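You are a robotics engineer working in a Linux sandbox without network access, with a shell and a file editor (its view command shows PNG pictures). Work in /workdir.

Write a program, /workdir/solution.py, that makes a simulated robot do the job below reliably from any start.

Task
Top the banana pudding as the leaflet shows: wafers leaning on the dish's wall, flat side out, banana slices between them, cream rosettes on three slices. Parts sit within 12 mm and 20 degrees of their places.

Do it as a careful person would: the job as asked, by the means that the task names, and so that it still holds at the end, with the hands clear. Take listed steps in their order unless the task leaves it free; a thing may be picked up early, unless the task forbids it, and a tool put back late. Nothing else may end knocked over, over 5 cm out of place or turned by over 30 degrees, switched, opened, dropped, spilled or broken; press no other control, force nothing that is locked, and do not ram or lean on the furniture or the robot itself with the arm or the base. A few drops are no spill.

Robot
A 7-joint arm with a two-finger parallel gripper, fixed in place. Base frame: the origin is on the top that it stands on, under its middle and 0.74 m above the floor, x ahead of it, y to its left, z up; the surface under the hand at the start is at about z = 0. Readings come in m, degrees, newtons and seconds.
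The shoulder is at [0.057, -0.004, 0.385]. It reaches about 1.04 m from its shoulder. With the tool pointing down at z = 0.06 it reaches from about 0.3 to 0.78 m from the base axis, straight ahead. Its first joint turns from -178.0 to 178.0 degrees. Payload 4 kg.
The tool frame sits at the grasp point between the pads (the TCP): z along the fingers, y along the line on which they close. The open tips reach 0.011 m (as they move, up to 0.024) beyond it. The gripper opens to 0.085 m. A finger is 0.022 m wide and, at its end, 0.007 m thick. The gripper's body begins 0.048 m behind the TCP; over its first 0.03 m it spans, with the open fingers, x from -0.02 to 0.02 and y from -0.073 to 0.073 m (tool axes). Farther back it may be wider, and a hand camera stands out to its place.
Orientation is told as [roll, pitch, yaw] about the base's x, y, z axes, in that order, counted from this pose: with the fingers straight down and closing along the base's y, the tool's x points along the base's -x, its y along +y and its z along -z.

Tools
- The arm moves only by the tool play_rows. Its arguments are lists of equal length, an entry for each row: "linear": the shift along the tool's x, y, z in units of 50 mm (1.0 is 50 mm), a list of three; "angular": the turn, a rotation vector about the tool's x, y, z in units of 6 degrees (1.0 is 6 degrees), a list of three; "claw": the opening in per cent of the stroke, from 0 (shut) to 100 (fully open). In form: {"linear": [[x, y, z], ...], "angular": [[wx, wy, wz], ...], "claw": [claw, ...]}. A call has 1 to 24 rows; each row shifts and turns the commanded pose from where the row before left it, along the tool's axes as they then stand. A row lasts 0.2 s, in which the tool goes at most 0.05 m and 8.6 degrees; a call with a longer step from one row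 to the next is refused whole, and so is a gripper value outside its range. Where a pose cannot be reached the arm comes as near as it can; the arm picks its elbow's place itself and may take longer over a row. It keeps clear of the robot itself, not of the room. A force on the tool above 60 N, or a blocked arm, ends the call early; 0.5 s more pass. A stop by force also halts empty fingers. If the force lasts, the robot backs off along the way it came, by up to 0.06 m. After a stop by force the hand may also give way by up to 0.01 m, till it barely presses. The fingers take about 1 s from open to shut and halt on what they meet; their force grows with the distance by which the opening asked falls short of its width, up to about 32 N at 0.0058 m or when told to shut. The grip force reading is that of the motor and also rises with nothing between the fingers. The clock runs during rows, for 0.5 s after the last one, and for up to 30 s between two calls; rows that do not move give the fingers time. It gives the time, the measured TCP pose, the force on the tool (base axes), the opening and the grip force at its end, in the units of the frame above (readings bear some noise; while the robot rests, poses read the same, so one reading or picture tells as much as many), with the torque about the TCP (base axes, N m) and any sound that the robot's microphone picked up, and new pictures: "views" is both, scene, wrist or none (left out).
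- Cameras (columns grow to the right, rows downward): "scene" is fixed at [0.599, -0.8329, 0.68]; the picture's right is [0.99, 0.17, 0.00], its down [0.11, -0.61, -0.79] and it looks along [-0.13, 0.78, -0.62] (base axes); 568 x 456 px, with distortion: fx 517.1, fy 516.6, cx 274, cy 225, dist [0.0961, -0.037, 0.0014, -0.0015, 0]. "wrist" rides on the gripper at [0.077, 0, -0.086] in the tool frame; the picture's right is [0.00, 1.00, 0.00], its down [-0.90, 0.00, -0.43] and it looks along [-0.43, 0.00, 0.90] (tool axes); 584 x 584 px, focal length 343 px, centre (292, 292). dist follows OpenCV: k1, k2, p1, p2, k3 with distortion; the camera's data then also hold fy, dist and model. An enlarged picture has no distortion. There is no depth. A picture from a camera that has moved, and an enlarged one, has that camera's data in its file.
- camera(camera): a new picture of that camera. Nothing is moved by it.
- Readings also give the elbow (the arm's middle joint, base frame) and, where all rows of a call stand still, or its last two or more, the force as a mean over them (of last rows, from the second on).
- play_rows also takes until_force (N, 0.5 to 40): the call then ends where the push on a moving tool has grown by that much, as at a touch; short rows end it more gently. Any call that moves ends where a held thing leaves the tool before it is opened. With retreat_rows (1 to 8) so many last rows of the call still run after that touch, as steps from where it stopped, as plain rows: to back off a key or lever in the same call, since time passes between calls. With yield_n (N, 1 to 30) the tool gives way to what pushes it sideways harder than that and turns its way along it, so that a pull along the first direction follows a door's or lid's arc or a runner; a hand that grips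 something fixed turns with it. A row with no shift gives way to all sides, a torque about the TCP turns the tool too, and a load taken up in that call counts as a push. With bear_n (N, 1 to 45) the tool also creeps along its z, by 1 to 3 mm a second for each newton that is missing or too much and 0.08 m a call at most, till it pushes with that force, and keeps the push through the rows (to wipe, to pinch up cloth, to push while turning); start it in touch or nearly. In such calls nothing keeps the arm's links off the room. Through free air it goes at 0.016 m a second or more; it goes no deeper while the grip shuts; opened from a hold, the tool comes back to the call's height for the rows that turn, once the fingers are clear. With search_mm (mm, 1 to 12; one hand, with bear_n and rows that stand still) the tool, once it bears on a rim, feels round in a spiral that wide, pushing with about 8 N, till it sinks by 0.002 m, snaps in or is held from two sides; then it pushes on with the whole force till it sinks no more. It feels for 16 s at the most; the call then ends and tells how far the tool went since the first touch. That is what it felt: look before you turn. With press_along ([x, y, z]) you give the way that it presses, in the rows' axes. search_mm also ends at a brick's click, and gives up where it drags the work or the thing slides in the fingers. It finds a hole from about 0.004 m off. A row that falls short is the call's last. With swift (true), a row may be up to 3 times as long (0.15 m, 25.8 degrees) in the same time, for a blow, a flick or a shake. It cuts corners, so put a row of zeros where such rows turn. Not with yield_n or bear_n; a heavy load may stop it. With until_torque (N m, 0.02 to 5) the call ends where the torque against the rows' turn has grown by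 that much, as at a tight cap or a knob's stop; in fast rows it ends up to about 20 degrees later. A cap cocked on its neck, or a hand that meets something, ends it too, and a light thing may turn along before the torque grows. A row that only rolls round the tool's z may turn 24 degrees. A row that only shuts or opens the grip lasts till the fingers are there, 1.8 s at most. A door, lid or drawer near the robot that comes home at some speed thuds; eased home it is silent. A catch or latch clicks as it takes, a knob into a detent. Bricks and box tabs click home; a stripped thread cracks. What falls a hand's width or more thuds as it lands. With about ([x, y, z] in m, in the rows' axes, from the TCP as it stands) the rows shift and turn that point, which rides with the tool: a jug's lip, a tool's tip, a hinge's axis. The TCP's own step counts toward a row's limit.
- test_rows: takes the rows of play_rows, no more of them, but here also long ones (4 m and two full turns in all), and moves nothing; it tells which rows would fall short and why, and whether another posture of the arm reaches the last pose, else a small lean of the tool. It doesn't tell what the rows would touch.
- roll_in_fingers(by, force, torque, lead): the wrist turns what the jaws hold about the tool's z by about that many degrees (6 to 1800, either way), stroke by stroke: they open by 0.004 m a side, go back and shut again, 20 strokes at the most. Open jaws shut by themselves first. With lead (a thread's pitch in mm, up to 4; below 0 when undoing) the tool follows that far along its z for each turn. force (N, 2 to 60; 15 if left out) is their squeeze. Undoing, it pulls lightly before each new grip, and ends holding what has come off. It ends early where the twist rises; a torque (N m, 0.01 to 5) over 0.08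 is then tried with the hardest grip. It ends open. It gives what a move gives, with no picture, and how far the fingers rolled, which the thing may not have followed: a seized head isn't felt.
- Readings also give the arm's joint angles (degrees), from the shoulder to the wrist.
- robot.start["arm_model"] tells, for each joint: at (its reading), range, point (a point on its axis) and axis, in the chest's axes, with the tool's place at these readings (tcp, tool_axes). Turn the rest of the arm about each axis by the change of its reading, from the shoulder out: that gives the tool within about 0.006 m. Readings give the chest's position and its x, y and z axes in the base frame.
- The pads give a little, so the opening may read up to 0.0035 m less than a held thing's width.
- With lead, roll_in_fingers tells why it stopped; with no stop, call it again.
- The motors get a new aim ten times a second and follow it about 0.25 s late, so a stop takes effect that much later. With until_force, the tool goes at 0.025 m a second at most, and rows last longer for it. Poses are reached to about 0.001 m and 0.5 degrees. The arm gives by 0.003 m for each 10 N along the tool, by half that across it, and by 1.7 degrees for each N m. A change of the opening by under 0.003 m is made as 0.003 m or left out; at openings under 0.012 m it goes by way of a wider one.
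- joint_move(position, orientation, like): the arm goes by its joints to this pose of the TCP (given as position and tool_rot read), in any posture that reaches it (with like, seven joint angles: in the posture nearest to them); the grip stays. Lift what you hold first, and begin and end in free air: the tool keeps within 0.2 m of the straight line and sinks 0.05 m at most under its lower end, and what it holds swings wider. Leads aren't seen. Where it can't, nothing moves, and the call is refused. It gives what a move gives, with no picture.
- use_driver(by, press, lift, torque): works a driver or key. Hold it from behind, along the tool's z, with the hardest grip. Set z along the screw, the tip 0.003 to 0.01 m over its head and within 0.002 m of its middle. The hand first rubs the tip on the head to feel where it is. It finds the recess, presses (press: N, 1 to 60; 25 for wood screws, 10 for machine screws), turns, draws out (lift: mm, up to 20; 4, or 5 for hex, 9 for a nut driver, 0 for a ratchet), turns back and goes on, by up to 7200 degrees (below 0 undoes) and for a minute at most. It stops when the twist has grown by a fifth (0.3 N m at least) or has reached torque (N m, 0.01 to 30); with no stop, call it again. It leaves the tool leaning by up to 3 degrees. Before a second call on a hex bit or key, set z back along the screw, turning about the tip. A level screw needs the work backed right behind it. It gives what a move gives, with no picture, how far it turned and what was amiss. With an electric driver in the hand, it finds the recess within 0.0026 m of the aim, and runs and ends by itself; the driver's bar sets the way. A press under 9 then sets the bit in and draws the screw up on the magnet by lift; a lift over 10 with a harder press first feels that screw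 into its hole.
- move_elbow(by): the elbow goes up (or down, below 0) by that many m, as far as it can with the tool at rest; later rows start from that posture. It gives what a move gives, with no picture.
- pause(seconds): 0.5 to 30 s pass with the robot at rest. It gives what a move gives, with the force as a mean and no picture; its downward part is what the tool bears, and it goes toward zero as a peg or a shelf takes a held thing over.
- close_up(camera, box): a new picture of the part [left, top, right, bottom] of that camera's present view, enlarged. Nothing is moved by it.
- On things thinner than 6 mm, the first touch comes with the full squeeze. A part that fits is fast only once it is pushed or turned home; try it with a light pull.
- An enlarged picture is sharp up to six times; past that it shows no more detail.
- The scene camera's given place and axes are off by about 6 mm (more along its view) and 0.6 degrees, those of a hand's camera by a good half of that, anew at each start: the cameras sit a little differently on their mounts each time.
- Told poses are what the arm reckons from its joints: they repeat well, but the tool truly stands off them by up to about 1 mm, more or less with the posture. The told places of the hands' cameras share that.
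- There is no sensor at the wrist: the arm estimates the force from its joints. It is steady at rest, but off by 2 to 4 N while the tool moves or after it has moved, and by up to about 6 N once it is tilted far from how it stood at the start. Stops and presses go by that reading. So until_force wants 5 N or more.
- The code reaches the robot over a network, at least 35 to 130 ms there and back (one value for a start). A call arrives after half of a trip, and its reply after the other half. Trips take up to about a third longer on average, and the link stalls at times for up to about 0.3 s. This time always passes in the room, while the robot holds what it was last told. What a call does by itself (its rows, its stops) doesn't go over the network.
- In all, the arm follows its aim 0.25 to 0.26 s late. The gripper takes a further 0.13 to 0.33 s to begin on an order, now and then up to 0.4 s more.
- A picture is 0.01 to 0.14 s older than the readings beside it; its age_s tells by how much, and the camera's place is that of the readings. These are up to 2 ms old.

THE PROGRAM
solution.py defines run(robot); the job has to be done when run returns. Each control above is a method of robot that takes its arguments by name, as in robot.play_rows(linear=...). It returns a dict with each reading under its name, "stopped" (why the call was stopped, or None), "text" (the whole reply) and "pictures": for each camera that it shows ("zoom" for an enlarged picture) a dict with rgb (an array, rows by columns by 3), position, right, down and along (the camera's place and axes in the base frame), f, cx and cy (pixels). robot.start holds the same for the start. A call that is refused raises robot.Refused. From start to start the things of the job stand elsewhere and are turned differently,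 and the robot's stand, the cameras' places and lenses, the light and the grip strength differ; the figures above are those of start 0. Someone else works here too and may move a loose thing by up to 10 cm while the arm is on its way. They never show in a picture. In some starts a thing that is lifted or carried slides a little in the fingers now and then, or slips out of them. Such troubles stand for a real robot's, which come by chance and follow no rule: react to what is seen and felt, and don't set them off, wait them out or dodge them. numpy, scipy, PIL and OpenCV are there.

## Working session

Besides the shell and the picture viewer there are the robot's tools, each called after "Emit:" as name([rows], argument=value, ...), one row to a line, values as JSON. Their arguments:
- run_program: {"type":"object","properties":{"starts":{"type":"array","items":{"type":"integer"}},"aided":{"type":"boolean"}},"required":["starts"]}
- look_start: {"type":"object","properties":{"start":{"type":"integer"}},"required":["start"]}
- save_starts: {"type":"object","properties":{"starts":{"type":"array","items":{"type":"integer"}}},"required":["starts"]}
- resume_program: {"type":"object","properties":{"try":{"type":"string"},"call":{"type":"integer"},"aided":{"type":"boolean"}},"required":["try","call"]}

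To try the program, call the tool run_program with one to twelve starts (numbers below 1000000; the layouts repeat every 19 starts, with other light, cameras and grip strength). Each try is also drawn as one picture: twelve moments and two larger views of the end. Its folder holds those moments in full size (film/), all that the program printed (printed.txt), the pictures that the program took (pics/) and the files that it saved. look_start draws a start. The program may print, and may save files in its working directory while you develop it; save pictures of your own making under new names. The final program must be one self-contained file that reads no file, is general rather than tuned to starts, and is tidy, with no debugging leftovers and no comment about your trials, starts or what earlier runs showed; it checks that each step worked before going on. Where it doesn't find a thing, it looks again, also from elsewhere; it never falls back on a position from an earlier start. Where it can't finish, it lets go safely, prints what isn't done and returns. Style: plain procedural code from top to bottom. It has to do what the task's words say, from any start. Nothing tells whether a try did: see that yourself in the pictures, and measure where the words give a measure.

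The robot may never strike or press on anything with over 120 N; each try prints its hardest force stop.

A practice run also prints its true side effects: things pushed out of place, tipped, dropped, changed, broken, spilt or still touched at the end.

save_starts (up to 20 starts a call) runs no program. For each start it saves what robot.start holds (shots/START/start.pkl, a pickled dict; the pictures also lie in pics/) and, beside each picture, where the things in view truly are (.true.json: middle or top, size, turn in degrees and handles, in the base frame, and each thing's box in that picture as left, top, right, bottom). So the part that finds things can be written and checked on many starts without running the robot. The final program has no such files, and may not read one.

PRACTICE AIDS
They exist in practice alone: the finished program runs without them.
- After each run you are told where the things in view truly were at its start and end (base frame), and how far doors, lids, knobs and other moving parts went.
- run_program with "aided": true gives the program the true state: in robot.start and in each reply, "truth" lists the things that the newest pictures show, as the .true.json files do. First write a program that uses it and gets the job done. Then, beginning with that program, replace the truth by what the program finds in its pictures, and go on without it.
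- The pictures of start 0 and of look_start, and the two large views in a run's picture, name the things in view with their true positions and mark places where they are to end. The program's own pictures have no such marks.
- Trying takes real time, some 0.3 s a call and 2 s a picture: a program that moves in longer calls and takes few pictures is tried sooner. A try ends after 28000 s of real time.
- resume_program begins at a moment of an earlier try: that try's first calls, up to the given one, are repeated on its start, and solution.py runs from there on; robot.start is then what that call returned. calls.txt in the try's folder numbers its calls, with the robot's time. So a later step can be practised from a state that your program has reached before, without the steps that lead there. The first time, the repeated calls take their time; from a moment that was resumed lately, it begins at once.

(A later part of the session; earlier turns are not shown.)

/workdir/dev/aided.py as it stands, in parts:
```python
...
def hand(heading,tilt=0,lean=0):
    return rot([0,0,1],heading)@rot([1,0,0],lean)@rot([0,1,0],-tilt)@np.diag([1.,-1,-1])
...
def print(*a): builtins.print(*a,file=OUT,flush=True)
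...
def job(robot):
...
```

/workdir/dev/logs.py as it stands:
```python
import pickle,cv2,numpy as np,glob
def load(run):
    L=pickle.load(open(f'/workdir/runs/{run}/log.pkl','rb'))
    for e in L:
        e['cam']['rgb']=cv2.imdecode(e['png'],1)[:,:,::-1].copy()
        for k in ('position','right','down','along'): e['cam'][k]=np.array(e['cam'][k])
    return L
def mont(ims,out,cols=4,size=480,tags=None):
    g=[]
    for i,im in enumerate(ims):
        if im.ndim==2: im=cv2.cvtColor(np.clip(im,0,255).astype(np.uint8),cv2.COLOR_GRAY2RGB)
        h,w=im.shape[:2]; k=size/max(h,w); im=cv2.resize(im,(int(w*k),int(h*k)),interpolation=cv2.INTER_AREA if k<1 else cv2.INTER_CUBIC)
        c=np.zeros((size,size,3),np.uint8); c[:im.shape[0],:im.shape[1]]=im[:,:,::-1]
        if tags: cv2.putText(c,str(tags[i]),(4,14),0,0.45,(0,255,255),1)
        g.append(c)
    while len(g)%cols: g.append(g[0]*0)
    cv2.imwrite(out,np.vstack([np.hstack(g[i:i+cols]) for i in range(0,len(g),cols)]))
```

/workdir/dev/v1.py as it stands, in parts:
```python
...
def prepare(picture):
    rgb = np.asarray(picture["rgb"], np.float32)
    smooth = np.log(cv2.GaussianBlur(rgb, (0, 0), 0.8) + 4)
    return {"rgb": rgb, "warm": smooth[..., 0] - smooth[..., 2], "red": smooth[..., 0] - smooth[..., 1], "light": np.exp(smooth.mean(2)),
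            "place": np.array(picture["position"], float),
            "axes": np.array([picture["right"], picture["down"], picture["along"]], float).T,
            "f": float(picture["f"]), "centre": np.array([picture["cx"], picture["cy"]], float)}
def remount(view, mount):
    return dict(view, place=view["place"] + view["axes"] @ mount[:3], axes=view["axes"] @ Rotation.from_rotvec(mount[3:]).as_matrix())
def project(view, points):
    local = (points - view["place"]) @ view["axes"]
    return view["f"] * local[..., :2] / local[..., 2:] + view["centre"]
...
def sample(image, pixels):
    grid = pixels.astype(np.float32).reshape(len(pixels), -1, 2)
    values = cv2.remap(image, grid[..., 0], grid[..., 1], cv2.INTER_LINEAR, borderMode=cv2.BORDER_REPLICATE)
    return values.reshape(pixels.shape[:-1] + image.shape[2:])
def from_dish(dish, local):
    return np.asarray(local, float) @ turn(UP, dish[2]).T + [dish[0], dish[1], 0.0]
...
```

View /workdir/tmp/a.png

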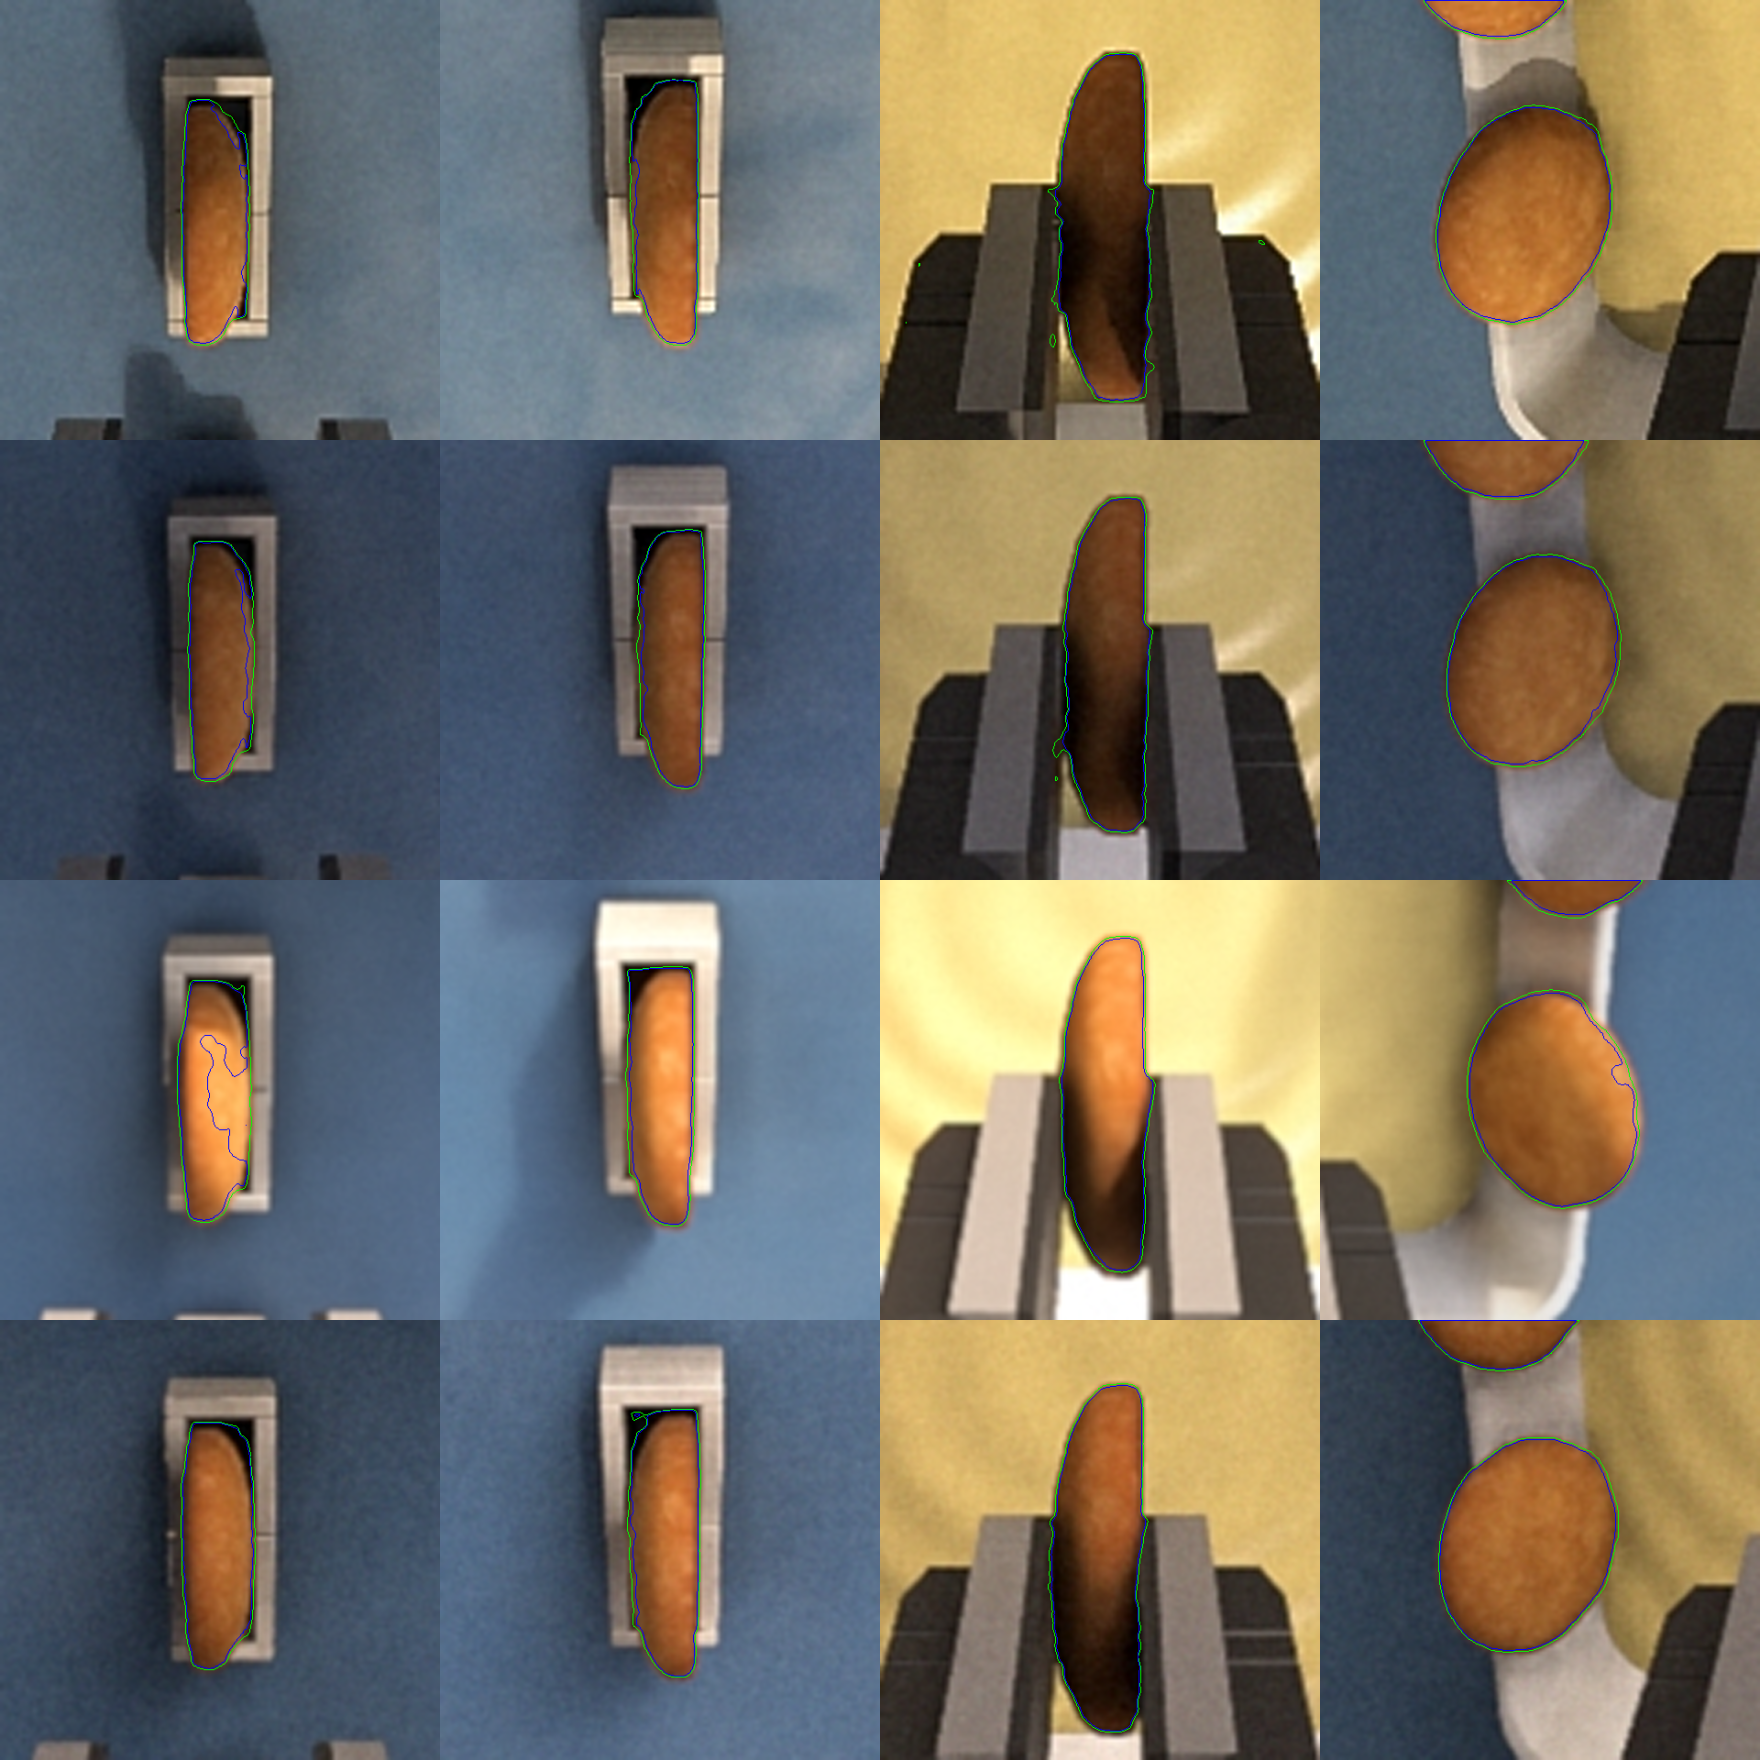

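```bash
cd /workdir; cat > dev/t6.py <<'E'
import sys,glob,pickle; sys.path.insert(0,'dev')
from logs import *
from v2 import *
np.set_printoptions(precision=2,suppress=True,linewidth=220)
CAL=pickle.load(open('tmp/cal2.pkl','rb')); ims=[]
def ring_map(view,dish,z):
    u,v=np.meshgrid(np.arange(-0.105,0.1051,0.001),np.arange(-0.08,0.0801,0.001))
    flat=sample(view['rgb'],project(view,from_dish(dish,np.dstack([u,v,u*0+z]))))
    level=cv2.GaussianBlur(np.log(flat[...,2]+8),(0,0),0.7)
    gx,gy=cv2.Sobel(level,-1,1,0)/8,cv2.Sobel(level,-1,0,1)/8
    norm=np.hypot(gx,gy)+0.015; gx/=norm; gy/=norm
    j,i=np.mgrid[-17:18,-17:18].astype(np.float32); r=np.hypot(i,j)+1e-6; band=np.exp(-0.5*((r-14.6)/0.7)**2); band/=band.sum()
    c2,s2=(i*i-j*j)/r**2,2*i*j/r**2
    score=cv2.filter2D(gx*gx-gy*gy,-1,band*c2)+cv2.filter2D(2*gx*gy,-1,band*s2)
    return score,flat,u,v
POS=[];NEG=[]
for r in CAL:
    L=load(r); x=CAL[r]; pos=[];neg=[];err=[]
    for e in L:
        if not e['tag'].startswith('check'): continue
        v=remount(prepare(e['cam']),x[3:9]); s,flat,U,V=ring_map(v,x[:3],0.0565)
        W=from_dish(x[:3],np.dstack([U,V,U*0]))[...,:2]; free=(abs(U)<0.072)&(abs(V)<0.047)&(U>-0.035)
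        ro=[np.array(t['centre'][:2]) for t in e['truth'] if 'rosette' in t['name']]
        for t in e['truth']:
            if 'slice' in t['name'] and t['centre'][2]>0.04:
                d=np.linalg.norm(W-t['centre'][:2],axis=2); near=d<0.004
                if U[near].mean()>-0.03 and all(np.linalg.norm(q-t['centre'][:2])>0.02 for q in ro):
                    pos.append(s[near].max()); k=np.argmax(s*(d<0.012)); err.append(W.reshape(-1,2)[k]-t['centre'][:2])
                free&=d>0.024
        for q in ro: free&=np.linalg.norm(W-q,axis=2)>0.024
        if free.any(): neg.append(s[free].max())
        if e['tag']=='check 9 slice' and len(ims)<12: ims+=[flat.astype(np.uint8),s*400]
    print(r,'pos min %.2f med %.2f  neg max %.2f'%(min(pos),np.median(pos),max(neg)),np.abs(err).max(0)*1000)
mont(ims,'tmp/a.png',4,420)
E
python3 dev/t6.py
```

```text
014_start1 pos min 0.75 med 0.78  neg max 0.33 [0.79 0.77]
014_start22 pos min 0.73 med 0.77  neg max 0.32 [1.98 1.68]
014_start23 pos min 0.73 med 0.76  neg max 0.31 [1.48 1.76]
014_start25 pos min 0.74 med 0.78  neg max 0.35 [1.75 1.33]
014_start27 pos min 0.74 med 0.77  neg max 0.34 [0.98 1.15]
014_start29 pos min 0.75 med 0.77  neg max 0.30 [2.63 1.1 ]
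014_start31 pos min 0.78 med 0.81  neg max 0.35 [1.58 2.03]
014_start32 pos min 0.74 med 0.78  neg max 0.33 [2.45 0.69]
014_start34 pos min 0.76 med 0.78  neg max 0.36 [0.68 1.32]
014_start36 pos min 0.73 med 0.76  neg max 0.31 [0.77 2.71]
012_start7 pos min 0.77 med 0.79  neg max 0.33 [1.55 1.72]
012_start9 pos min 0.76 med 0.79  neg max 0.35 [2.04 1.49]
012_start2 pos min 0.77 med 0.82  neg max 0.33 [1.17 1.29]
```

View /workdir/tmp/a.png

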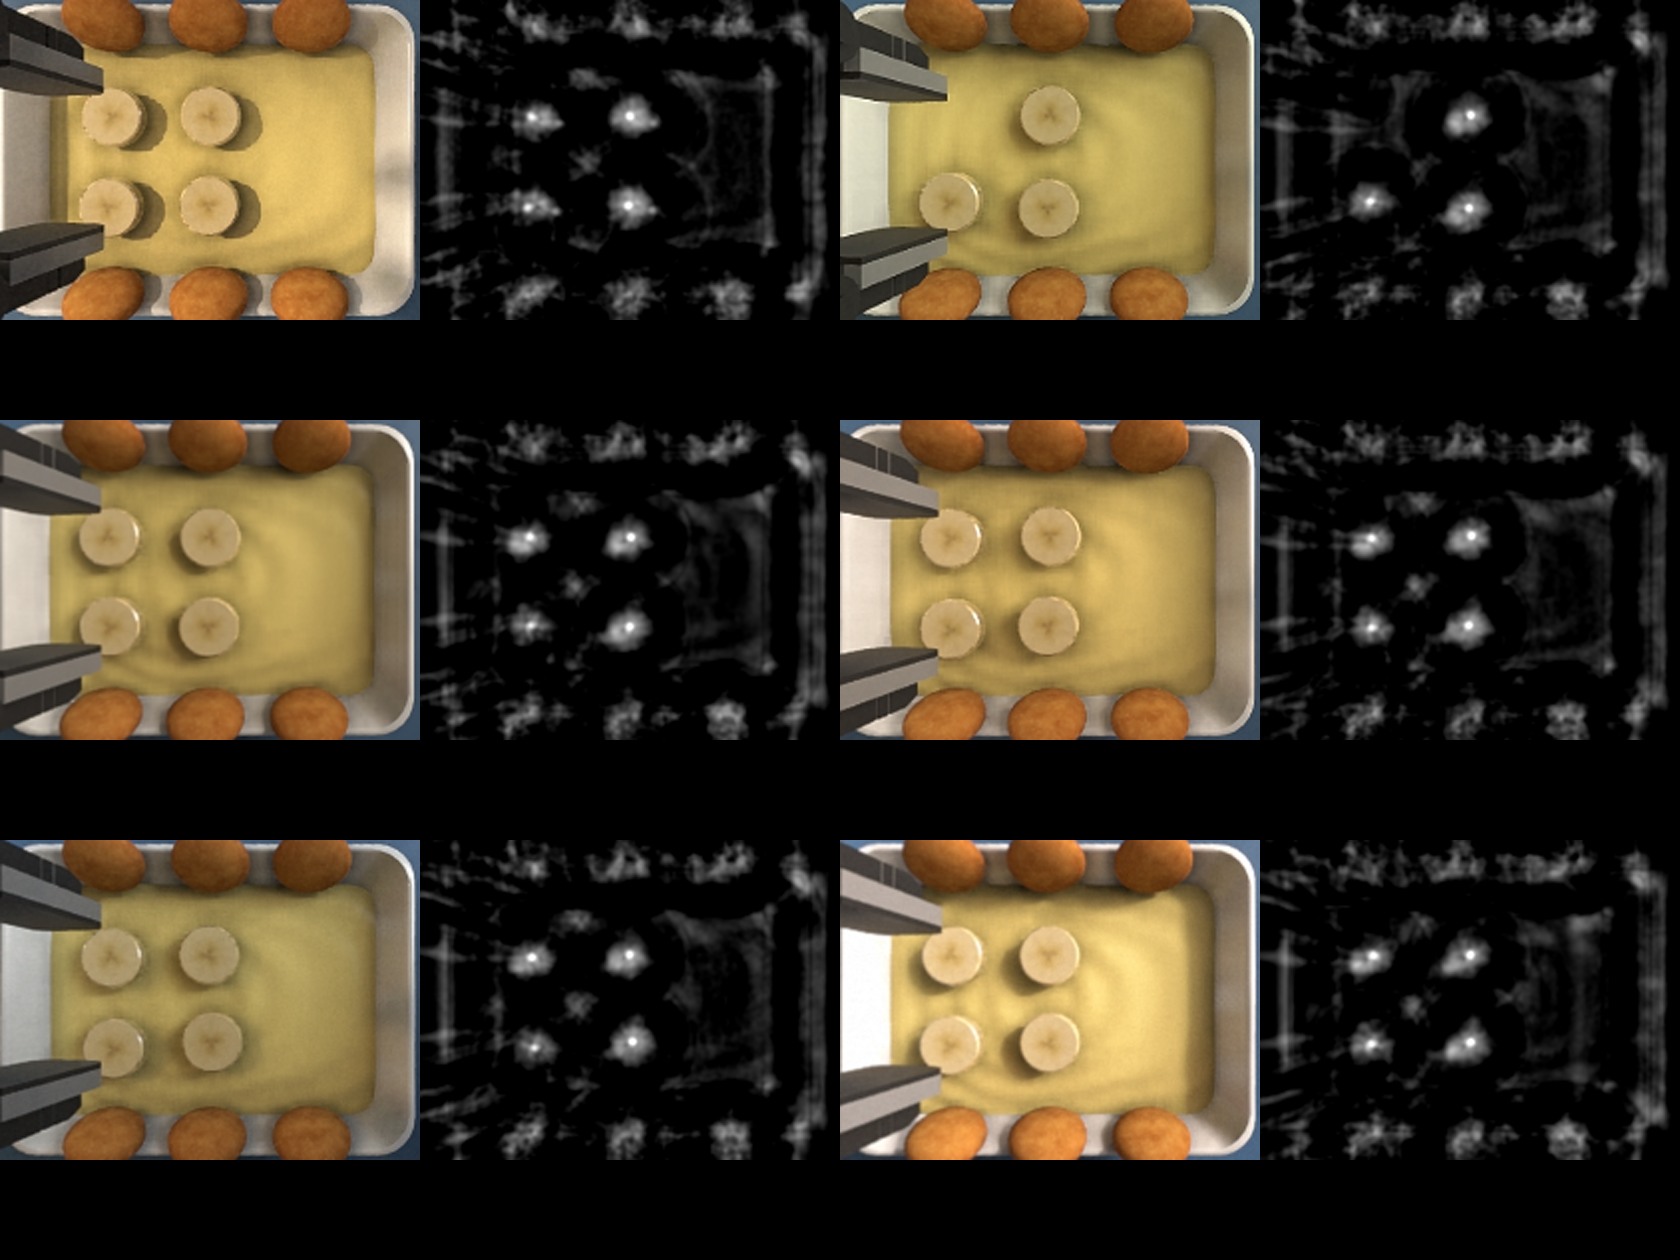

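```bash
cd /workdir; python3 - <<'E'
import pickle
print({(tuple(s['chest position']),tuple(s['arm_model']['point'][0])) for s in (pickle.load(open(f'shots/{i}/start.pkl','rb')) for i in range(19))})
s=pickle.load(open('shots/0/start.pkl','rb')); print(s.keys(), {k:v for k,v in s['pictures']['scene'].items() if k!='rgb'})
E
mkdir -p src; cat > src/a_base.py <<'E'
"""Top a banana pudding as its leaflet shows.

Over and over: look at the dish, take the first place of the leaflet that is still empty, find a
part for it, grip it gently, and set it down there. Lengths are in m and angles in degrees.
The dish's frame has u along the dish, v across it and away from the robot, and z as the base frame.
"""

import cv2
import numpy as np
from scipy.optimize import least_squares
from scipy.spatial.transform import Rotation

X, Y, UP = np.eye(3)

# The things of the job.
TABLE_Z, BOARD_Z, PUDDING_Z, RIM_Z = 0.0, 0.016, 0.046, 0.065
WALL_FOOT_V, WALL_LEAN = 0.0616, 27.0
LEAFLET_FOOT_V, LEAFLET_LEAN = 0.17, 36.0
PROFILES_MM = {  # radius and height of each part's outline, from its flat side up
    "wafer": [(17.8, 0), (18.6, 2), (17.8, 4.7), (15, 7.2), (10, 9), (5, 9.8), (0, 10)],
    "slice": [(14.4, 0), (14.9, 1), (15.1, 9.5), (14, 11)],
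    "rosette": [(11, 0), (13, 4), (12.6, 9), (7, 17), (0, 24)],
}

# The leaflet's places in its order: kind, u, and side of the dish.
PLACES = (
    [("wafer", u, side) for side in (1, -1) for u in (0.05, 0.0, -0.05)]
    + [("slice", u, side) for u in (-0.05, 0.0, 0.05) for side in (1, -1)]
    + [("rosette", -0.05, 1), ("rosette", 0.0, -1), ("rosette", 0.05, 1)]
)
ROW_V = 0.022
CLOSE_ENOUGH, STRAIGHT_ENOUGH = 0.009, 15.0

# The arm and the hand.
UPPER_ARM, FOREARM, WRIST_TO_TCP, TCP_TO_TIP, PAD_HALF_WIDTH = 0.421, 0.314, 0.3095, 0.024, 0.011
FULL_OPENING = 0.085
TRAVEL_Z, OVERVIEW_Z = 0.145, 0.36
TOOL_AT_ZERO = np.diag([-1.0, 1.0, -1.0])

# For each way to grip: the opening to come in with, the first opening to ask for (under a
# millimetre less than a fragile part's width), and the grip force in N that shows a hold.
GRIPS = {
    ("wafer", "faces"): (0.020, 0.0087, 1.4),
    ("wafer", "rim"): (0.047, 0.0362, 0.9),
    ("slice", "rim"): (0.041, 0.02905, 0.5),
    ("rosette", "rim"): (0.037, 0.0220, 2.0),
}


# ---------------------------------------------------------------- geometry

def turn(axis, degrees):
    return Rotation.from_rotvec(np.radians(degrees) * np.asarray(axis, float)).as_matrix()


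def unit(vector):
    return vector / np.linalg.norm(vector)


def wrap(degrees):
    return (degrees + 180) % 360 - 180


def angle_between(a, b):
    return np.degrees(np.arccos(np.clip(unit(a) @ unit(b), -1, 1)))


def heading_of(vector):
    return np.degrees(np.arctan2(vector[1], vector[0]))


def turn_onto(a, b):
    """The smallest rotation that takes direction a to direction b."""
    return Rotation.align_vectors([b], [a])[0].as_matrix()


def hand_axes(heading, tilt=0.0):
    """Tool axes with the camera's side toward the heading and the fingers tilted that way."""
    return turn(UP, heading) @ turn(Y, -tilt) @ np.diag([1.0, -1.0, -1.0])


def from_dish(dish, local):
    return np.asarray(local, float) @ turn(UP, dish[2]).T + [dish[0], dish[1], 0.0]


def to_dish(dish, points):
    return (np.asarray(points, float) - [dish[0], dish[1], 0.0]) @ turn(UP, dish[2])


def rounded_outline(half_u, half_v, radius, z):
    """Points and outward normals round a level rectangle with round corners."""
    points, normals = [], []
    for quarter in range(4):
        a, b = (half_u, half_v) if quarter % 2 == 0 else (half_v, half_u)
        side = [(np.array([a, t, z]), X) for t in np.linspace(radius - b, b - radius, 30)]
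        corner = [([a - radius, b - radius, z] + radius * turn(UP, t) @ X, turn(UP, t) @ X) for t in range(11, 80, 17)]
        for point, normal in side + corner:
            points.append(turn(UP, 90 * quarter) @ point)
            normals.append(turn(UP, 90 * quarter) @ normal)
    return np.array(points), np.array(normals)


def lathe(profile_mm):
    """Points on a round part, about its middle and with its axis along z."""
    around = np.radians(np.arange(0, 360, 10))
    points = np.array([[r * np.cos(a), r * np.sin(a), z] for r, z in profile_mm for a in around]) / 1000
    return points - UP * points[:, 2].max() / 2


RIM, RIM_NORMALS = rounded_outline(0.1, 0.075, 0.0182, RIM_Z)
SHAPES = {kind: lathe(profile) for kind, profile in PROFILES_MM.items()}
COMPASS = np.array([(turn(UP, a) @ X)[:2] for a in range(0, 360, 15)])


def body(kind, centre, axis):
    """Points on a part that stands at this centre with this axis."""
    across = unit(np.cross(axis, X if abs(axis[0]) < 0.7 else Y))
    return centre + SHAPES[kind] @ np.array([across, np.cross(axis, across), axis])


def place_pose(dish, place):
    """Centre and axis of a part in its place; a wafer's axis points out of its dome."""
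    kind, u, side = place
    if kind != "wafer":
        return from_dish(dish, [u, side * ROW_V, PUDDING_Z + (0.0055 if kind == "slice" else 0.023)]), UP
    up_the_wall = turn(X, -side * WALL_LEAN) @ UP
    inward = turn(X, -side * WALL_LEAN) @ Y * -side
    centre = [u, side * WALL_FOOT_V, PUDDING_Z] + 0.0185 * up_the_wall + 0.005 * inward
    return from_dish(dish, centre), turn(UP, dish[2]) @ inward


E
cat > src/c_vision.py <<'E'
# ---------------------------------------------------------------- pictures

def make_view(picture, cast=(0.0, 0.0)):
    """A picture with its camera, and its colours as ratios that light and shade leave alone."""
    rgb = np.asarray(picture["rgb"], np.float32)
    f, cx, cy = picture["f"], picture["cx"], picture["cy"]
    if picture.get("dist") is not None:
        lens = np.array([[f, 0, cx], [0, picture.get("fy", f), cy], [0, 0, 1]], float)
        plain = np.array([[f, 0, cx], [0, f, cy], [0, 0, 1]], float)
        rgb = cv2.undistort(rgb, lens, np.array(picture["dist"], float), None, plain)
    level = np.log(cv2.GaussianBlur(rgb, (0, 0), 0.8) + 4)
    return {
        "rgb": rgb,
        "warm": level[..., 0] - level[..., 2] - np.float32(cast[0]),
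        "red": level[..., 0] - level[..., 1] - np.float32(cast[1]),
        "light": np.exp(level.mean(axis=2)),
        "place": np.array(picture["position"], float),
        "axes": np.array([picture["right"], picture["down"], picture["along"]], float).T,
        "f": float(f),
        "centre": np.array([cx, cy], float),
    }


def remount(view, mount):
    """The view with its camera shifted and turned by the error of its mount."""
    return dict(view, place=view["place"] + view["axes"] @ mount[:3],
                axes=view["axes"] @ Rotation.from_rotvec(mount[3:]).as_matrix())


def look(job):
    picture = job["robot"].camera(camera="wrist")["pictures"]["wrist"]
    return remount(make_view(picture, job["cast"]), job["mount"])


def project(view, points):
    local = (points - view["place"]) @ view["axes"]
    return view["f"] * local[..., :2] / np.maximum(local[..., 2:], 1e-3) + view["centre"]


def on_plane(view, pixels, z):
    flat = (np.asarray(pixels, float) - view["centre"]) / view["f"]
    rays = flat @ view["axes"][:, :2].T + view["axes"][:, 2]
    return view["place"] + rays * (z - view["place"][2]) / np.minimum(rays[..., 2:], -1e-3)


def pixel_size(view, point):
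    return (point - view["place"]) @ view["axes"][:, 2] / view["f"]


def in_picture(view, pixels):
    return ((pixels > 2) & (pixels < np.array(view["warm"].shape[::-1]) - 3)).all(axis=-1)


def sample(image, pixels):
    grid = pixels.astype(np.float32).reshape(len(pixels), -1, 2)
    values = cv2.remap(image, grid[..., 0], grid[..., 1], cv2.INTER_LINEAR, borderMode=cv2.BORDER_REPLICATE)
    return values.reshape(pixels.shape[:-1] + image.shape[2:])


def blobs(mask, least_area):
    mask = cv2.morphologyEx(mask.astype(np.uint8), cv2.MORPH_OPEN, np.ones((3, 3), np.uint8))
    outlines, family = cv2.findContours(mask, cv2.RETR_CCOMP, cv2.CHAIN_APPROX_NONE)
    return [outline[:, 0] for i, outline in enumerate(outlines)
            if family[0, i, 3] < 0 and cv2.contourArea(outline) >= least_area]


def filled(view, outline):
    return cv2.fillPoly(np.zeros(view["warm"].shape, np.uint8), [outline], 1) > 0


# ---------------------------------------------------------------- seeing the dish

def spot_dish(view):
    """Rough x, y and heading of the dish: a yellow oblong of its size with blue board round it."""
    yellow = (view["warm"] > 0.33) & (view["red"] < 0.3 * view["warm"]) & (view["light"] > 50)
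    around = rounded_outline(0.125, 0.1, 0.03, 0.04)[0]
    best, best_score = None, 0.4
    for outline in blobs(yellow, 500):
        flat_mm = 1000 * on_plane(view, outline, PUDDING_Z)[:, :2]
        (x, y), (length, width), heading = cv2.minAreaRect(flat_mm.astype(np.float32))
        if length < width:
            length, width, heading = width, length, heading + 90
        if turn(UP, heading)[:2, 1] @ [x, y] < 0:
            heading += 180
        dish = np.array([x / 1000, y / 1000, wrap(heading)])
        blue = np.mean(sample(view["warm"], project(view, from_dish(dish, around))) < -0.15)
        score = blue - max(0, abs(length - 168) - 20) / 60 - max(0, abs(width - 117) - 20) / 60
        if score > best_score:
            best, best_score = dish, score
    return best


def rim_edges(view, dish, reach):
    """Where white turns to blue within reach pixels of the rim: which points, where, and which way."""
    pixels = project(view, from_dish(dish, RIM))
    along = project(view, from_dish(dish, RIM + 0.001 * np.cross(UP, RIM_NORMALS))) - pixels
    outward = np.c_[-along[:, 1], along[:, 0]] / np.linalg.norm(along, axis=1, keepdims=True)
    steps = np.arange(-reach - 3, reach + 3.1, 0.5)
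    grid = pixels[:, None] + outward[:, None] * steps[:, None]
    level, warm = sample(view["rgb"][..., 0], grid), sample(view["warm"], grid)
    drop = level[:, 4:-8] - level[:, 8:-4]
    rim_like = (warm[:, 12:] < -0.15) & (warm[:, :-12] > -0.15) & (warm[:, :-12] < 0.6) & (level[:, :-12] > 70)
    rows, peak = np.arange(len(RIM)), np.argmax(drop * rim_like, axis=1).clip(2, drop.shape[1] - 3)
    near = peak[:, None] + np.arange(-2, 3)
    weight = np.maximum(drop[rows[:, None], near] - 0.5 * drop[rows, peak][:, None], 1e-6)
    found = pixels + outward * ((steps[near + 6] * weight).sum(axis=1) / weight.sum(axis=1))[:, None]
    good = rim_like[rows, peak] & (drop[rows, peak] > 15) & in_picture(view, found)
    return good, found[good], outward[good]


def rim_misfit(values, views, edges):
    """Pixels between the seen rim and the dish at values[:3], with a mount error of values[3:] if given."""
    rim = from_dish(values[:3], RIM)
    views = [remount(view, values[3:]) for view in views] if len(values) > 3 else views
    return np.concatenate([((project(view, rim[good]) - found) * outward).sum(axis=1)
                           for view, (good, found, outward) in zip(views, edges)])


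def fit_rim(views, values, reaches):
    """Refine the dish's pose (and the camera's mount) on the rim; None if the rim isn't there."""
    scale = np.array([0.001, 0.001, 0.3, 0.001, 0.001, 0.001, 0.003, 0.003, 0.003])[:len(values)]
    for reach in reaches:
        edges = [rim_edges(remount(view, values[3:]) if len(values) > 3 else view, values[:3], reach) for view in views]
        if min(good.sum() for good, _, _ in edges) < 25:
            return None
        values = least_squares(rim_misfit, values, args=(views, edges), loss="soft_l1",
                               f_scale=reach / 10, x_scale=scale).x
    for view, edge in zip(views, edges):
        on_rim = RIM_NORMALS[edge[0]][np.abs(rim_misfit(values, [view], [edge])) < 1.5]
        if len(on_rim) < 0.6 * edge[0].sum() or (np.abs(on_rim[:, :2]).sum(axis=0) < 8).any():
            return None
    return values


# ---------------------------------------------------------------- seeing the parts

def part_masks(view, kind):
    warm, red, light = view["warm"], view["red"], view["light"]
    if kind == "wafer":
        return [(warm > 0.7) & (red > 0.28)]
    if kind == "slice":
        return [(warm > level) & (light > 25) for level in (0.1, 0.35)]
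    on_board = [(warm > level) & (light > 35) for level in (-0.15, -0.03)]
    in_dish = [(warm < level) & (light > 35) for level in (0.3, 0.4)]
    return on_board + in_dish


def colour_kind(view, where):
    warm, red = np.median(view["warm"][where]), np.median(view["red"][where])
    return "wafer" if red > 0.3 else "slice" if warm > 0.33 else "rosette" if warm > -0.15 else None


def floor_under(job, view, pixel):
    """Height of what a part seen at this pixel rests on."""
    u, v, _ = to_dish(job["dish"], on_plane(view, pixel, RIM_Z))
    if abs(u) < 0.098 and abs(v) < 0.078:
        return PUDDING_Z
    around = on_plane(view, pixel, BOARD_Z) + 0.034 * np.c_[COMPASS, np.zeros(len(COMPASS))]
    return BOARD_Z if np.mean(sample(view["warm"], project(view, around)) < -0.1) > 0.3 else TABLE_Z


def part_outlines(job, view, kind):
    """Outlines of a part's colour and size in front of the leaflet, each with its floor and rough spot."""
    found = []
    for mask in part_masks(view, kind):
        for outline in blobs(mask, 120):
            if not in_picture(view, outline).all():
                continue
            floor = floor_under(job, view, outline.mean(axis=0))
            spot = on_plane(view, outline.mean(axis=0), floor + 0.012)
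            width = 2 * cv2.minEnclosingCircle(outline)[1] * pixel_size(view, spot)
            u, v, _ = to_dish(job["bench"], spot)
            if not (0.7 < width / (2 * SHAPES[kind][:, 0].max()) < 1.6 and abs(u) < 0.5 and -0.3 < v < LEAFLET_FOOT_V):
                continue
            inside = filled(view, outline)
            if colour_kind(view, inside) != kind:
                continue
            if kind == "wafer" and floor != PUDDING_Z:
                # The dark gap of a slot glows in the wafer's colour.
                lit = inside & (view["light"] > 0.5 * np.median(view["light"][inside]))
                outline = np.concatenate(blobs(lit, 10) or [outline])
            found.append((outline, floor, spot))
    return found


def outline_misfit(view, outline, points):
    """By how many mm the picture of these points reaches beyond the outline, all round."""
    beyond = (project(view, points) @ COMPASS.T).max(axis=0) - (outline @ COMPASS.T).max(axis=0) - 0.3
    return 1000 * beyond * pixel_size(view, points.mean(axis=0))


def fit_outline(sightings, kind, pose_of, guess):
    """Fit pose_of(values), a centre and an axis, to (view, outline) pairs."""
    def misfit(values):
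        points = body(kind, *pose_of(values))
        return np.concatenate([outline_misfit(view, outline, points) for view, outline in sightings])

    fit = least_squares(misfit, guess, loss="soft_l1", f_scale=0.5, diff_step=None, max_nfev=25, xtol=1e-3)
    centre, axis = pose_of(fit.x)
    return {"kind": kind, "centre": centre, "axis": axis, "misfit": np.sqrt(np.mean(fit.fun ** 2))}


def fit_resting(view, outline, kind, spot, floor, heading, tilt, free):
    """Fit a part that rests on the floor; free is how many of x, y, heading and tilt may change."""
    def pose_of(values):
        x, y, turned, tilted = np.r_[values, np.zeros(4 - free)]
        axis = turn(UP, heading + 3 * turned) @ turn(Y, tilt + 3 * tilted) @ UP
        height = -body(kind, 0.0, axis)[:, 2].min()
        return np.array([spot[0] + x / 1000, spot[1] + y / 1000, floor + height]), axis

    return dict(fit_outline([(view, outline)], kind, pose_of, np.zeros(free)), floor=floor)


def fit_as_usual(job, view, outline, kind, spot, floor):
    """Fit a part as it usually stands: flat, upright, in a slot or against a long wall."""
    if kind != "wafer":
        on_slice = kind == "rosette" and floor == PUDDING_Z
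        return fit_resting(view, outline, kind, spot, floor + 0.011 * on_slice, 0, 0, 2)
    if floor == PUDDING_Z:
        inward = job["dish"][2] - 90 * np.sign(to_dish(job["dish"], spot)[1])
        return fit_resting(view, outline, kind, spot, floor, inward, 90 - WALL_LEAN, 4)
    flat = on_plane(view, outline, spot[2])
    across = heading_of(np.linalg.svd(flat[:, :2] - flat[:, :2].mean(axis=0), full_matrices=False)[2][1])
    fits = [fit_resting(view, outline, kind, spot, floor, across + flip, 90, 3) for flip in (0, 180)]
    return min(fits, key=lambda part: part["misfit"])


def slice_faces(view, middle, axes, half_mm):
    """Centres of round edges of a slice's size on the plane through middle along axes[:, :2]."""
    i, j = np.meshgrid(np.arange(-half_mm[0], half_mm[0] + 1), np.arange(-half_mm[1], half_mm[1] + 1))
    plane = middle + np.dstack([i, j]) @ axes[:, :2].T / 1000
    level = cv2.GaussianBlur(np.log(sample(view["rgb"][..., 2], project(view, plane)) + 8), (0, 0), 0.7)
    slope = (cv2.Sobel(level, -1, 1, 0) + 1j * cv2.Sobel(level, -1, 0, 1)) / 8
    edge = (slope / (np.abs(slope) + 0.015)) ** 2
    offset = np.arange(-17, 18) + 1j * np.arange(-17, 18)[:, None]
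    band = np.exp(-0.5 * ((np.abs(offset) - 14.6) / 0.7) ** 2)
    ring = band / band.sum() * np.exp(2j * np.angle(offset))
    score = cv2.filter2D(edge.real.copy(), -1, ring.real.copy()) + cv2.filter2D(edge.imag.copy(), -1, ring.imag.copy())
    peaks = (score > 0.52) & (score == cv2.dilate(score, np.ones((25, 25), np.uint8)))
    faces = []
    for row, column in zip(*np.nonzero(peaks[17:-17, 17:-17])):
        window = np.s_[row + 16:row + 19, column + 16:column + 19]
        weight = score[window] - score[window].min()
        faces.append((plane[window] * weight[..., None]).sum(axis=(0, 1)) / weight.sum())
    return faces


def find_parts(job, view):
    """All parts in the view. One that doesn't stand as usual is marked as fallen, with a rough centre."""
    parts = []
    axes = turn(UP, job["dish"][2])
    for face in slice_faces(view, from_dish(job["dish"], [0, 0, PUDDING_Z + 0.0105]), axes, (95, 70)):
        column, row = np.maximum(project(view, face).astype(int), 10)
        if in_picture(view, np.array([column, row])):
            if colour_kind(view, np.s_[row - 10:row + 11, column - 10:column + 11]) == "slice":
                parts.append({"kind": "slice", "centre": face - 0.005 * UP, "axis": UP, "floor": PUDDING_Z, "misfit": 0.0})
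    for kind in SHAPES:
        for outline, floor, spot in part_outlines(job, view, kind):
            part = fit_as_usual(job, view, outline, kind, spot, floor)
            parts.append(dict(part, centre=spot) if part["misfit"] > 3 else part)
    kept = []
    for part in sorted(parts, key=lambda part: part["misfit"]):
        if all(part["kind"] != other["kind"] or np.linalg.norm(part["centre"] - other["centre"]) > 0.014 for other in kept):
            kept.append(dict(part, fallen=part["misfit"] > 1.3))
    return kept


E
cat > dev/t7.py <<'E'
import sys,glob,pickle,time; sys.path.insert(0,'dev')
from logs import *
exec(open('src/a_base.py').read()+open('src/c_vision.py').read())
np.set_printoptions(precision=2,suppress=True,linewidth=220)
CAL=pickle.load(open('tmp/cal2.pkl','rb')); ST={}; T=[]
for r in list(CAL)[int(sys.argv[1])::int(sys.argv[2])]:
    L=load(r); x=CAL[r]; job=dict(dish=x[:3],bench=x[:3])
    v=remount(make_view(L[0]['cam']),x[3:9]); px=project(v,from_dish(x[:3],rounded_outline(0.06,0.04,0.01,PUDDING_Z)[0]))
    cast=(np.median(sample(v['warm'],px))-0.58,np.median(sample(v['red'],px))-0.12); print(r,np.array(cast))
    for e in L:
        tag=e['tag'].split()[0]
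        if tag not in('check','hover','survey','survey3','survey4'): continue
        v=remount(make_view(e['cam'],cast),x[3:9]); t0=time.time(); P=find_parts(job,v); T.append(time.time()-t0)
        tr=[(t['name'].split()[-1],np.array(t['centre'])) for t in e['truth']]
        for p in P:
            d=min([np.linalg.norm(c-p['centre']) for k,c in tr if k==p['kind']]+[1]); px=project(v,p['centre'])
            key=(p['kind'],'dish' if p['floor']>0.04 else 'board' if p['floor']>0 else 'table','ok' if d<0.012 else 'FALSE','low' if px[1]>320 else 'up')
            ST.setdefault(key,[]).append([d*1000,p['misfit']])
            if d>0.012 and p['misfit']<2 and len(tr)<16: print('  false',e['tag'],p['kind'],px,'%.2f'%p['misfit'],to_dish(x[:3],p['centre'])*1000)
        for k,c in tr:
            px=project(v,c)
            if k in SHAPES and 45<px[0]<540 and 45<px[1]<290 and not any(p['kind']==k and np.linalg.norm(c-p['centre'])<0.012 for p in P):
                if k=='slice' and any(k2=='rosette' and np.linalg.norm((c2-c)[:2])<0.01 for k2,c2 in tr): continue
                print('  missed',e['tag'],k,px,to_dish(x[:3],c)*1000)
for k in sorted(ST): a=np.array(ST[k]); print(k,len(a),'err',np.percentile(a[:,0],[50,95,100]),'misfit',np.percentile(a[:,1],[0,50,95,100]))
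print(np.mean(T),np.max(T))
E
time python3 dev/t7.py 0 3 | tail -70
```

```text
{((0.0001, -0.0, 0.3848), (0.06, 0.0, -0.1283)), ((-0.0, -0.0001, 0.3849), (0.06, 0.0, -0.1283)), ((0.0001, -0.0001, 0.3849), (0.06, 0.0, -0.1283)), ((0.0002, -0.0, 0.3849), (0.06, 0.0, -0.1283)), ((0.0, 0.0001, 0.3848), (0.06, 0.0, -0.1283)), ((0.0002, 0.0, 0.3847), (0.06, 0.0, -0.1283)), ((0.0001, 0.0001, 0.3847), (0.06, 0.0, -0.1283)), ((0.0001, 0.0001, 0.3848), (0.06, 0.0, -0.1283)), ((-0.0001, -0.0001, 0.3849), (0.06, 0.0, -0.1283)), ((-0.0001, 0.0001, 0.3848), (0.06, 0.0, -0.1283)), ((-0.0, -0.0002, 0.3848), (0.06, 0.0, -0.1283)), ((-0.0, -0.0, 0.3846), (0.06, 0.0, -0.1283)), ((0.0, -0.0, 0.3847), (0.06, 0.0, -0.1283)), ((0.0001, 0.0002, 0.3846), (0.06, 0.0, -0.1283)), ((-0.0001, -0.0, 0.3848), (0.06, 0.0, -0.1283)), ((-0.0002, 0.0, 0.3848), (0.06, 0.0, -0.1283)), ((0.0001, -0.0001, 0.3847), (0.06, 0.0, -0.1283)), ((0.0, 0.0, 0.3848), (0.06, 0.0, -0.1283))}
dict_keys(['stopped', 'text', 'time', 'position', 'tool_rot', 'wrist_force', 'ft_torque', 'gripper_width', 'grasp_force', 'joint angles', 'elbow', 'chest position', 'chest axes', 'pictures', 'arm_model']) {'position': array([ 0.599 , -0.8329,  0.68  ]), 'right': array([0.9852, 0.1712, 0.    ]), 'down': array([ 0.1055, -0.6071, -0.7876]), 'along': array([-0.1349,  0.776 , -0.6162]), 'f': 517.1, 'cx': 274.0, 'cy': 225.0, 'fy': 516.6, 'dist': array([ 0.0961, -0.037 ,  0.0014, -0.0015,  0.    ]), 'model': 'radial', 'age_s': 0.052}
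014_start1 [0.14 0.04]
  missed hover 8 slice slice [459.26 204.36] [319.76 -98.97  22.  ]
014_start25 [0.12 0.04]
014_start31 [-0.01  0.01]
  missed hover 9 slice slice [450.39 256.82] [ 306.61 -109.29   22.  ]
  missed hover 10 slice slice [162.31 241.93] [307.1 -30.8  22. ]
014_start36 [-0.01 -0.04]
  missed survey3 slice [415.03 156.86] [325.38 -85.57  22.  ]
  missed survey slice [416.03 158.82] [325.38 -85.57  22.  ]
  missed hover 7 slice slice [524.02  50.27] [325.38 -85.57  22.  ]
012_start2 [-0.12 -0.06]
('rosette', 'board', 'FALSE', 'low') 94 err [189.47 423.38 482.62] misfit [1.62 3.94 6.78 7.48]
('rosette', 'board', 'FALSE', 'up') 15 err [179.27 385.93 391.02] misfit [1.45 3.21 6.24 8.44]
('rosette', 'board', 'ok', 'low') 12 err [1.02 1.75 2.15] misfit [0.41 0.59 0.96 1.12]
('rosette', 'board', 'ok', 'up') 83 err [0.83 2.01 2.23] misfit [0.35 0.58 0.84 0.96]
('rosette', 'dish', 'FALSE', 'low') 31 err [183.42 274.57 288.21] misfit [2.86 4.44 7.46 8.56]
('rosette', 'dish', 'FALSE', 'up') 1 err [227.74 227.74 227.74] misfit [7.54 7.54 7.54 7.54]
('rosette', 'dish', 'ok', 'low') 4 err [2.21 2.79 2.85] misfit [0.65 1.   1.12 1.13]
('rosette', 'dish', 'ok', 'up') 13 err [0.98 1.56 1.65] misfit [0.43 0.49 1.4  1.76]
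('rosette', 'table', 'FALSE', 'low') 84 err [369.64 627.06 722.18] misfit [1.55 4.36 7.06 8.27]
('rosette', 'table', 'FALSE', 'up') 1 err [253.14 253.14 253.14] misfit [7.45 7.45 7.45 7.45]
('slice', 'board', 'FALSE', 'low') 12 err [154.56 343.3  344.98] misfit [ 6.21  7.02  8.87 10.49]
('slice', 'board', 'FALSE', 'up') 3 err [449.98 512.98 519.98] misfit [6.76 7.04 8.19 8.32]
('slice', 'board', 'ok', 'low') 11 err [0.92 2.26 2.43] misfit [0.34 0.49 0.61 0.65]
('slice', 'board', 'ok', 'up') 132 err [1.05 1.87 6.04] misfit [0.16 0.34 0.6  9.33]
('slice', 'dish', 'FALSE', 'low') 26 err [ 34.95 199.14 233.21] misfit [2.68 5.42 7.16 8.14]
('slice', 'dish', 'ok', 'low') 70 err [1.11 2.44 2.9 ] misfit [0. 0. 0. 0.]
('slice', 'dish', 'ok', 'up') 104 err [0.99 2.53 2.81] misfit [0. 0. 0. 0.]
('slice', 'table', 'FALSE', 'low') 7 err [169.23 594.85 675.65] misfit [3.21 5.15 8.93 9.56]
('wafer', 'board', 'ok', 'low') 36 err [1.29 2.38 2.5 ] misfit [0.31 0.64 1.26 1.98]
('wafer', 'board', 'ok', 'up') 85 err [1.61 4.81 5.58] misfit [0.2  0.37 0.7  0.74]
('wafer', 'dish', 'FALSE', 'low') 6 err [18.73 28.94 30.91] misfit [3.1  6.28 7.81 8.06]
('wafer', 'dish', 'FALSE', 'up') 1 err [35.24 35.24 35.24] misfit [3.15 3.15 3.15 3.15]
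('wafer', 'dish', 'ok', 'low') 135 err [ 1.71  7.39 10.8 ] misfit [0.21 0.4  3.26 6.69]
('wafer', 'dish', 'ok', 'up') 256 err [1.63 2.22 2.56] misfit [0.16 0.37 0.75 0.83]
('wafer', 'table', 'FALSE', 'low') 4 err [19.61 19.99 20.03] misfit [1.28 1.55 1.67 1.69]
0.10704158282861477 0.2740917205810547
real	0m22.500s
user	0m22.084s
sys	0m0.585s
```

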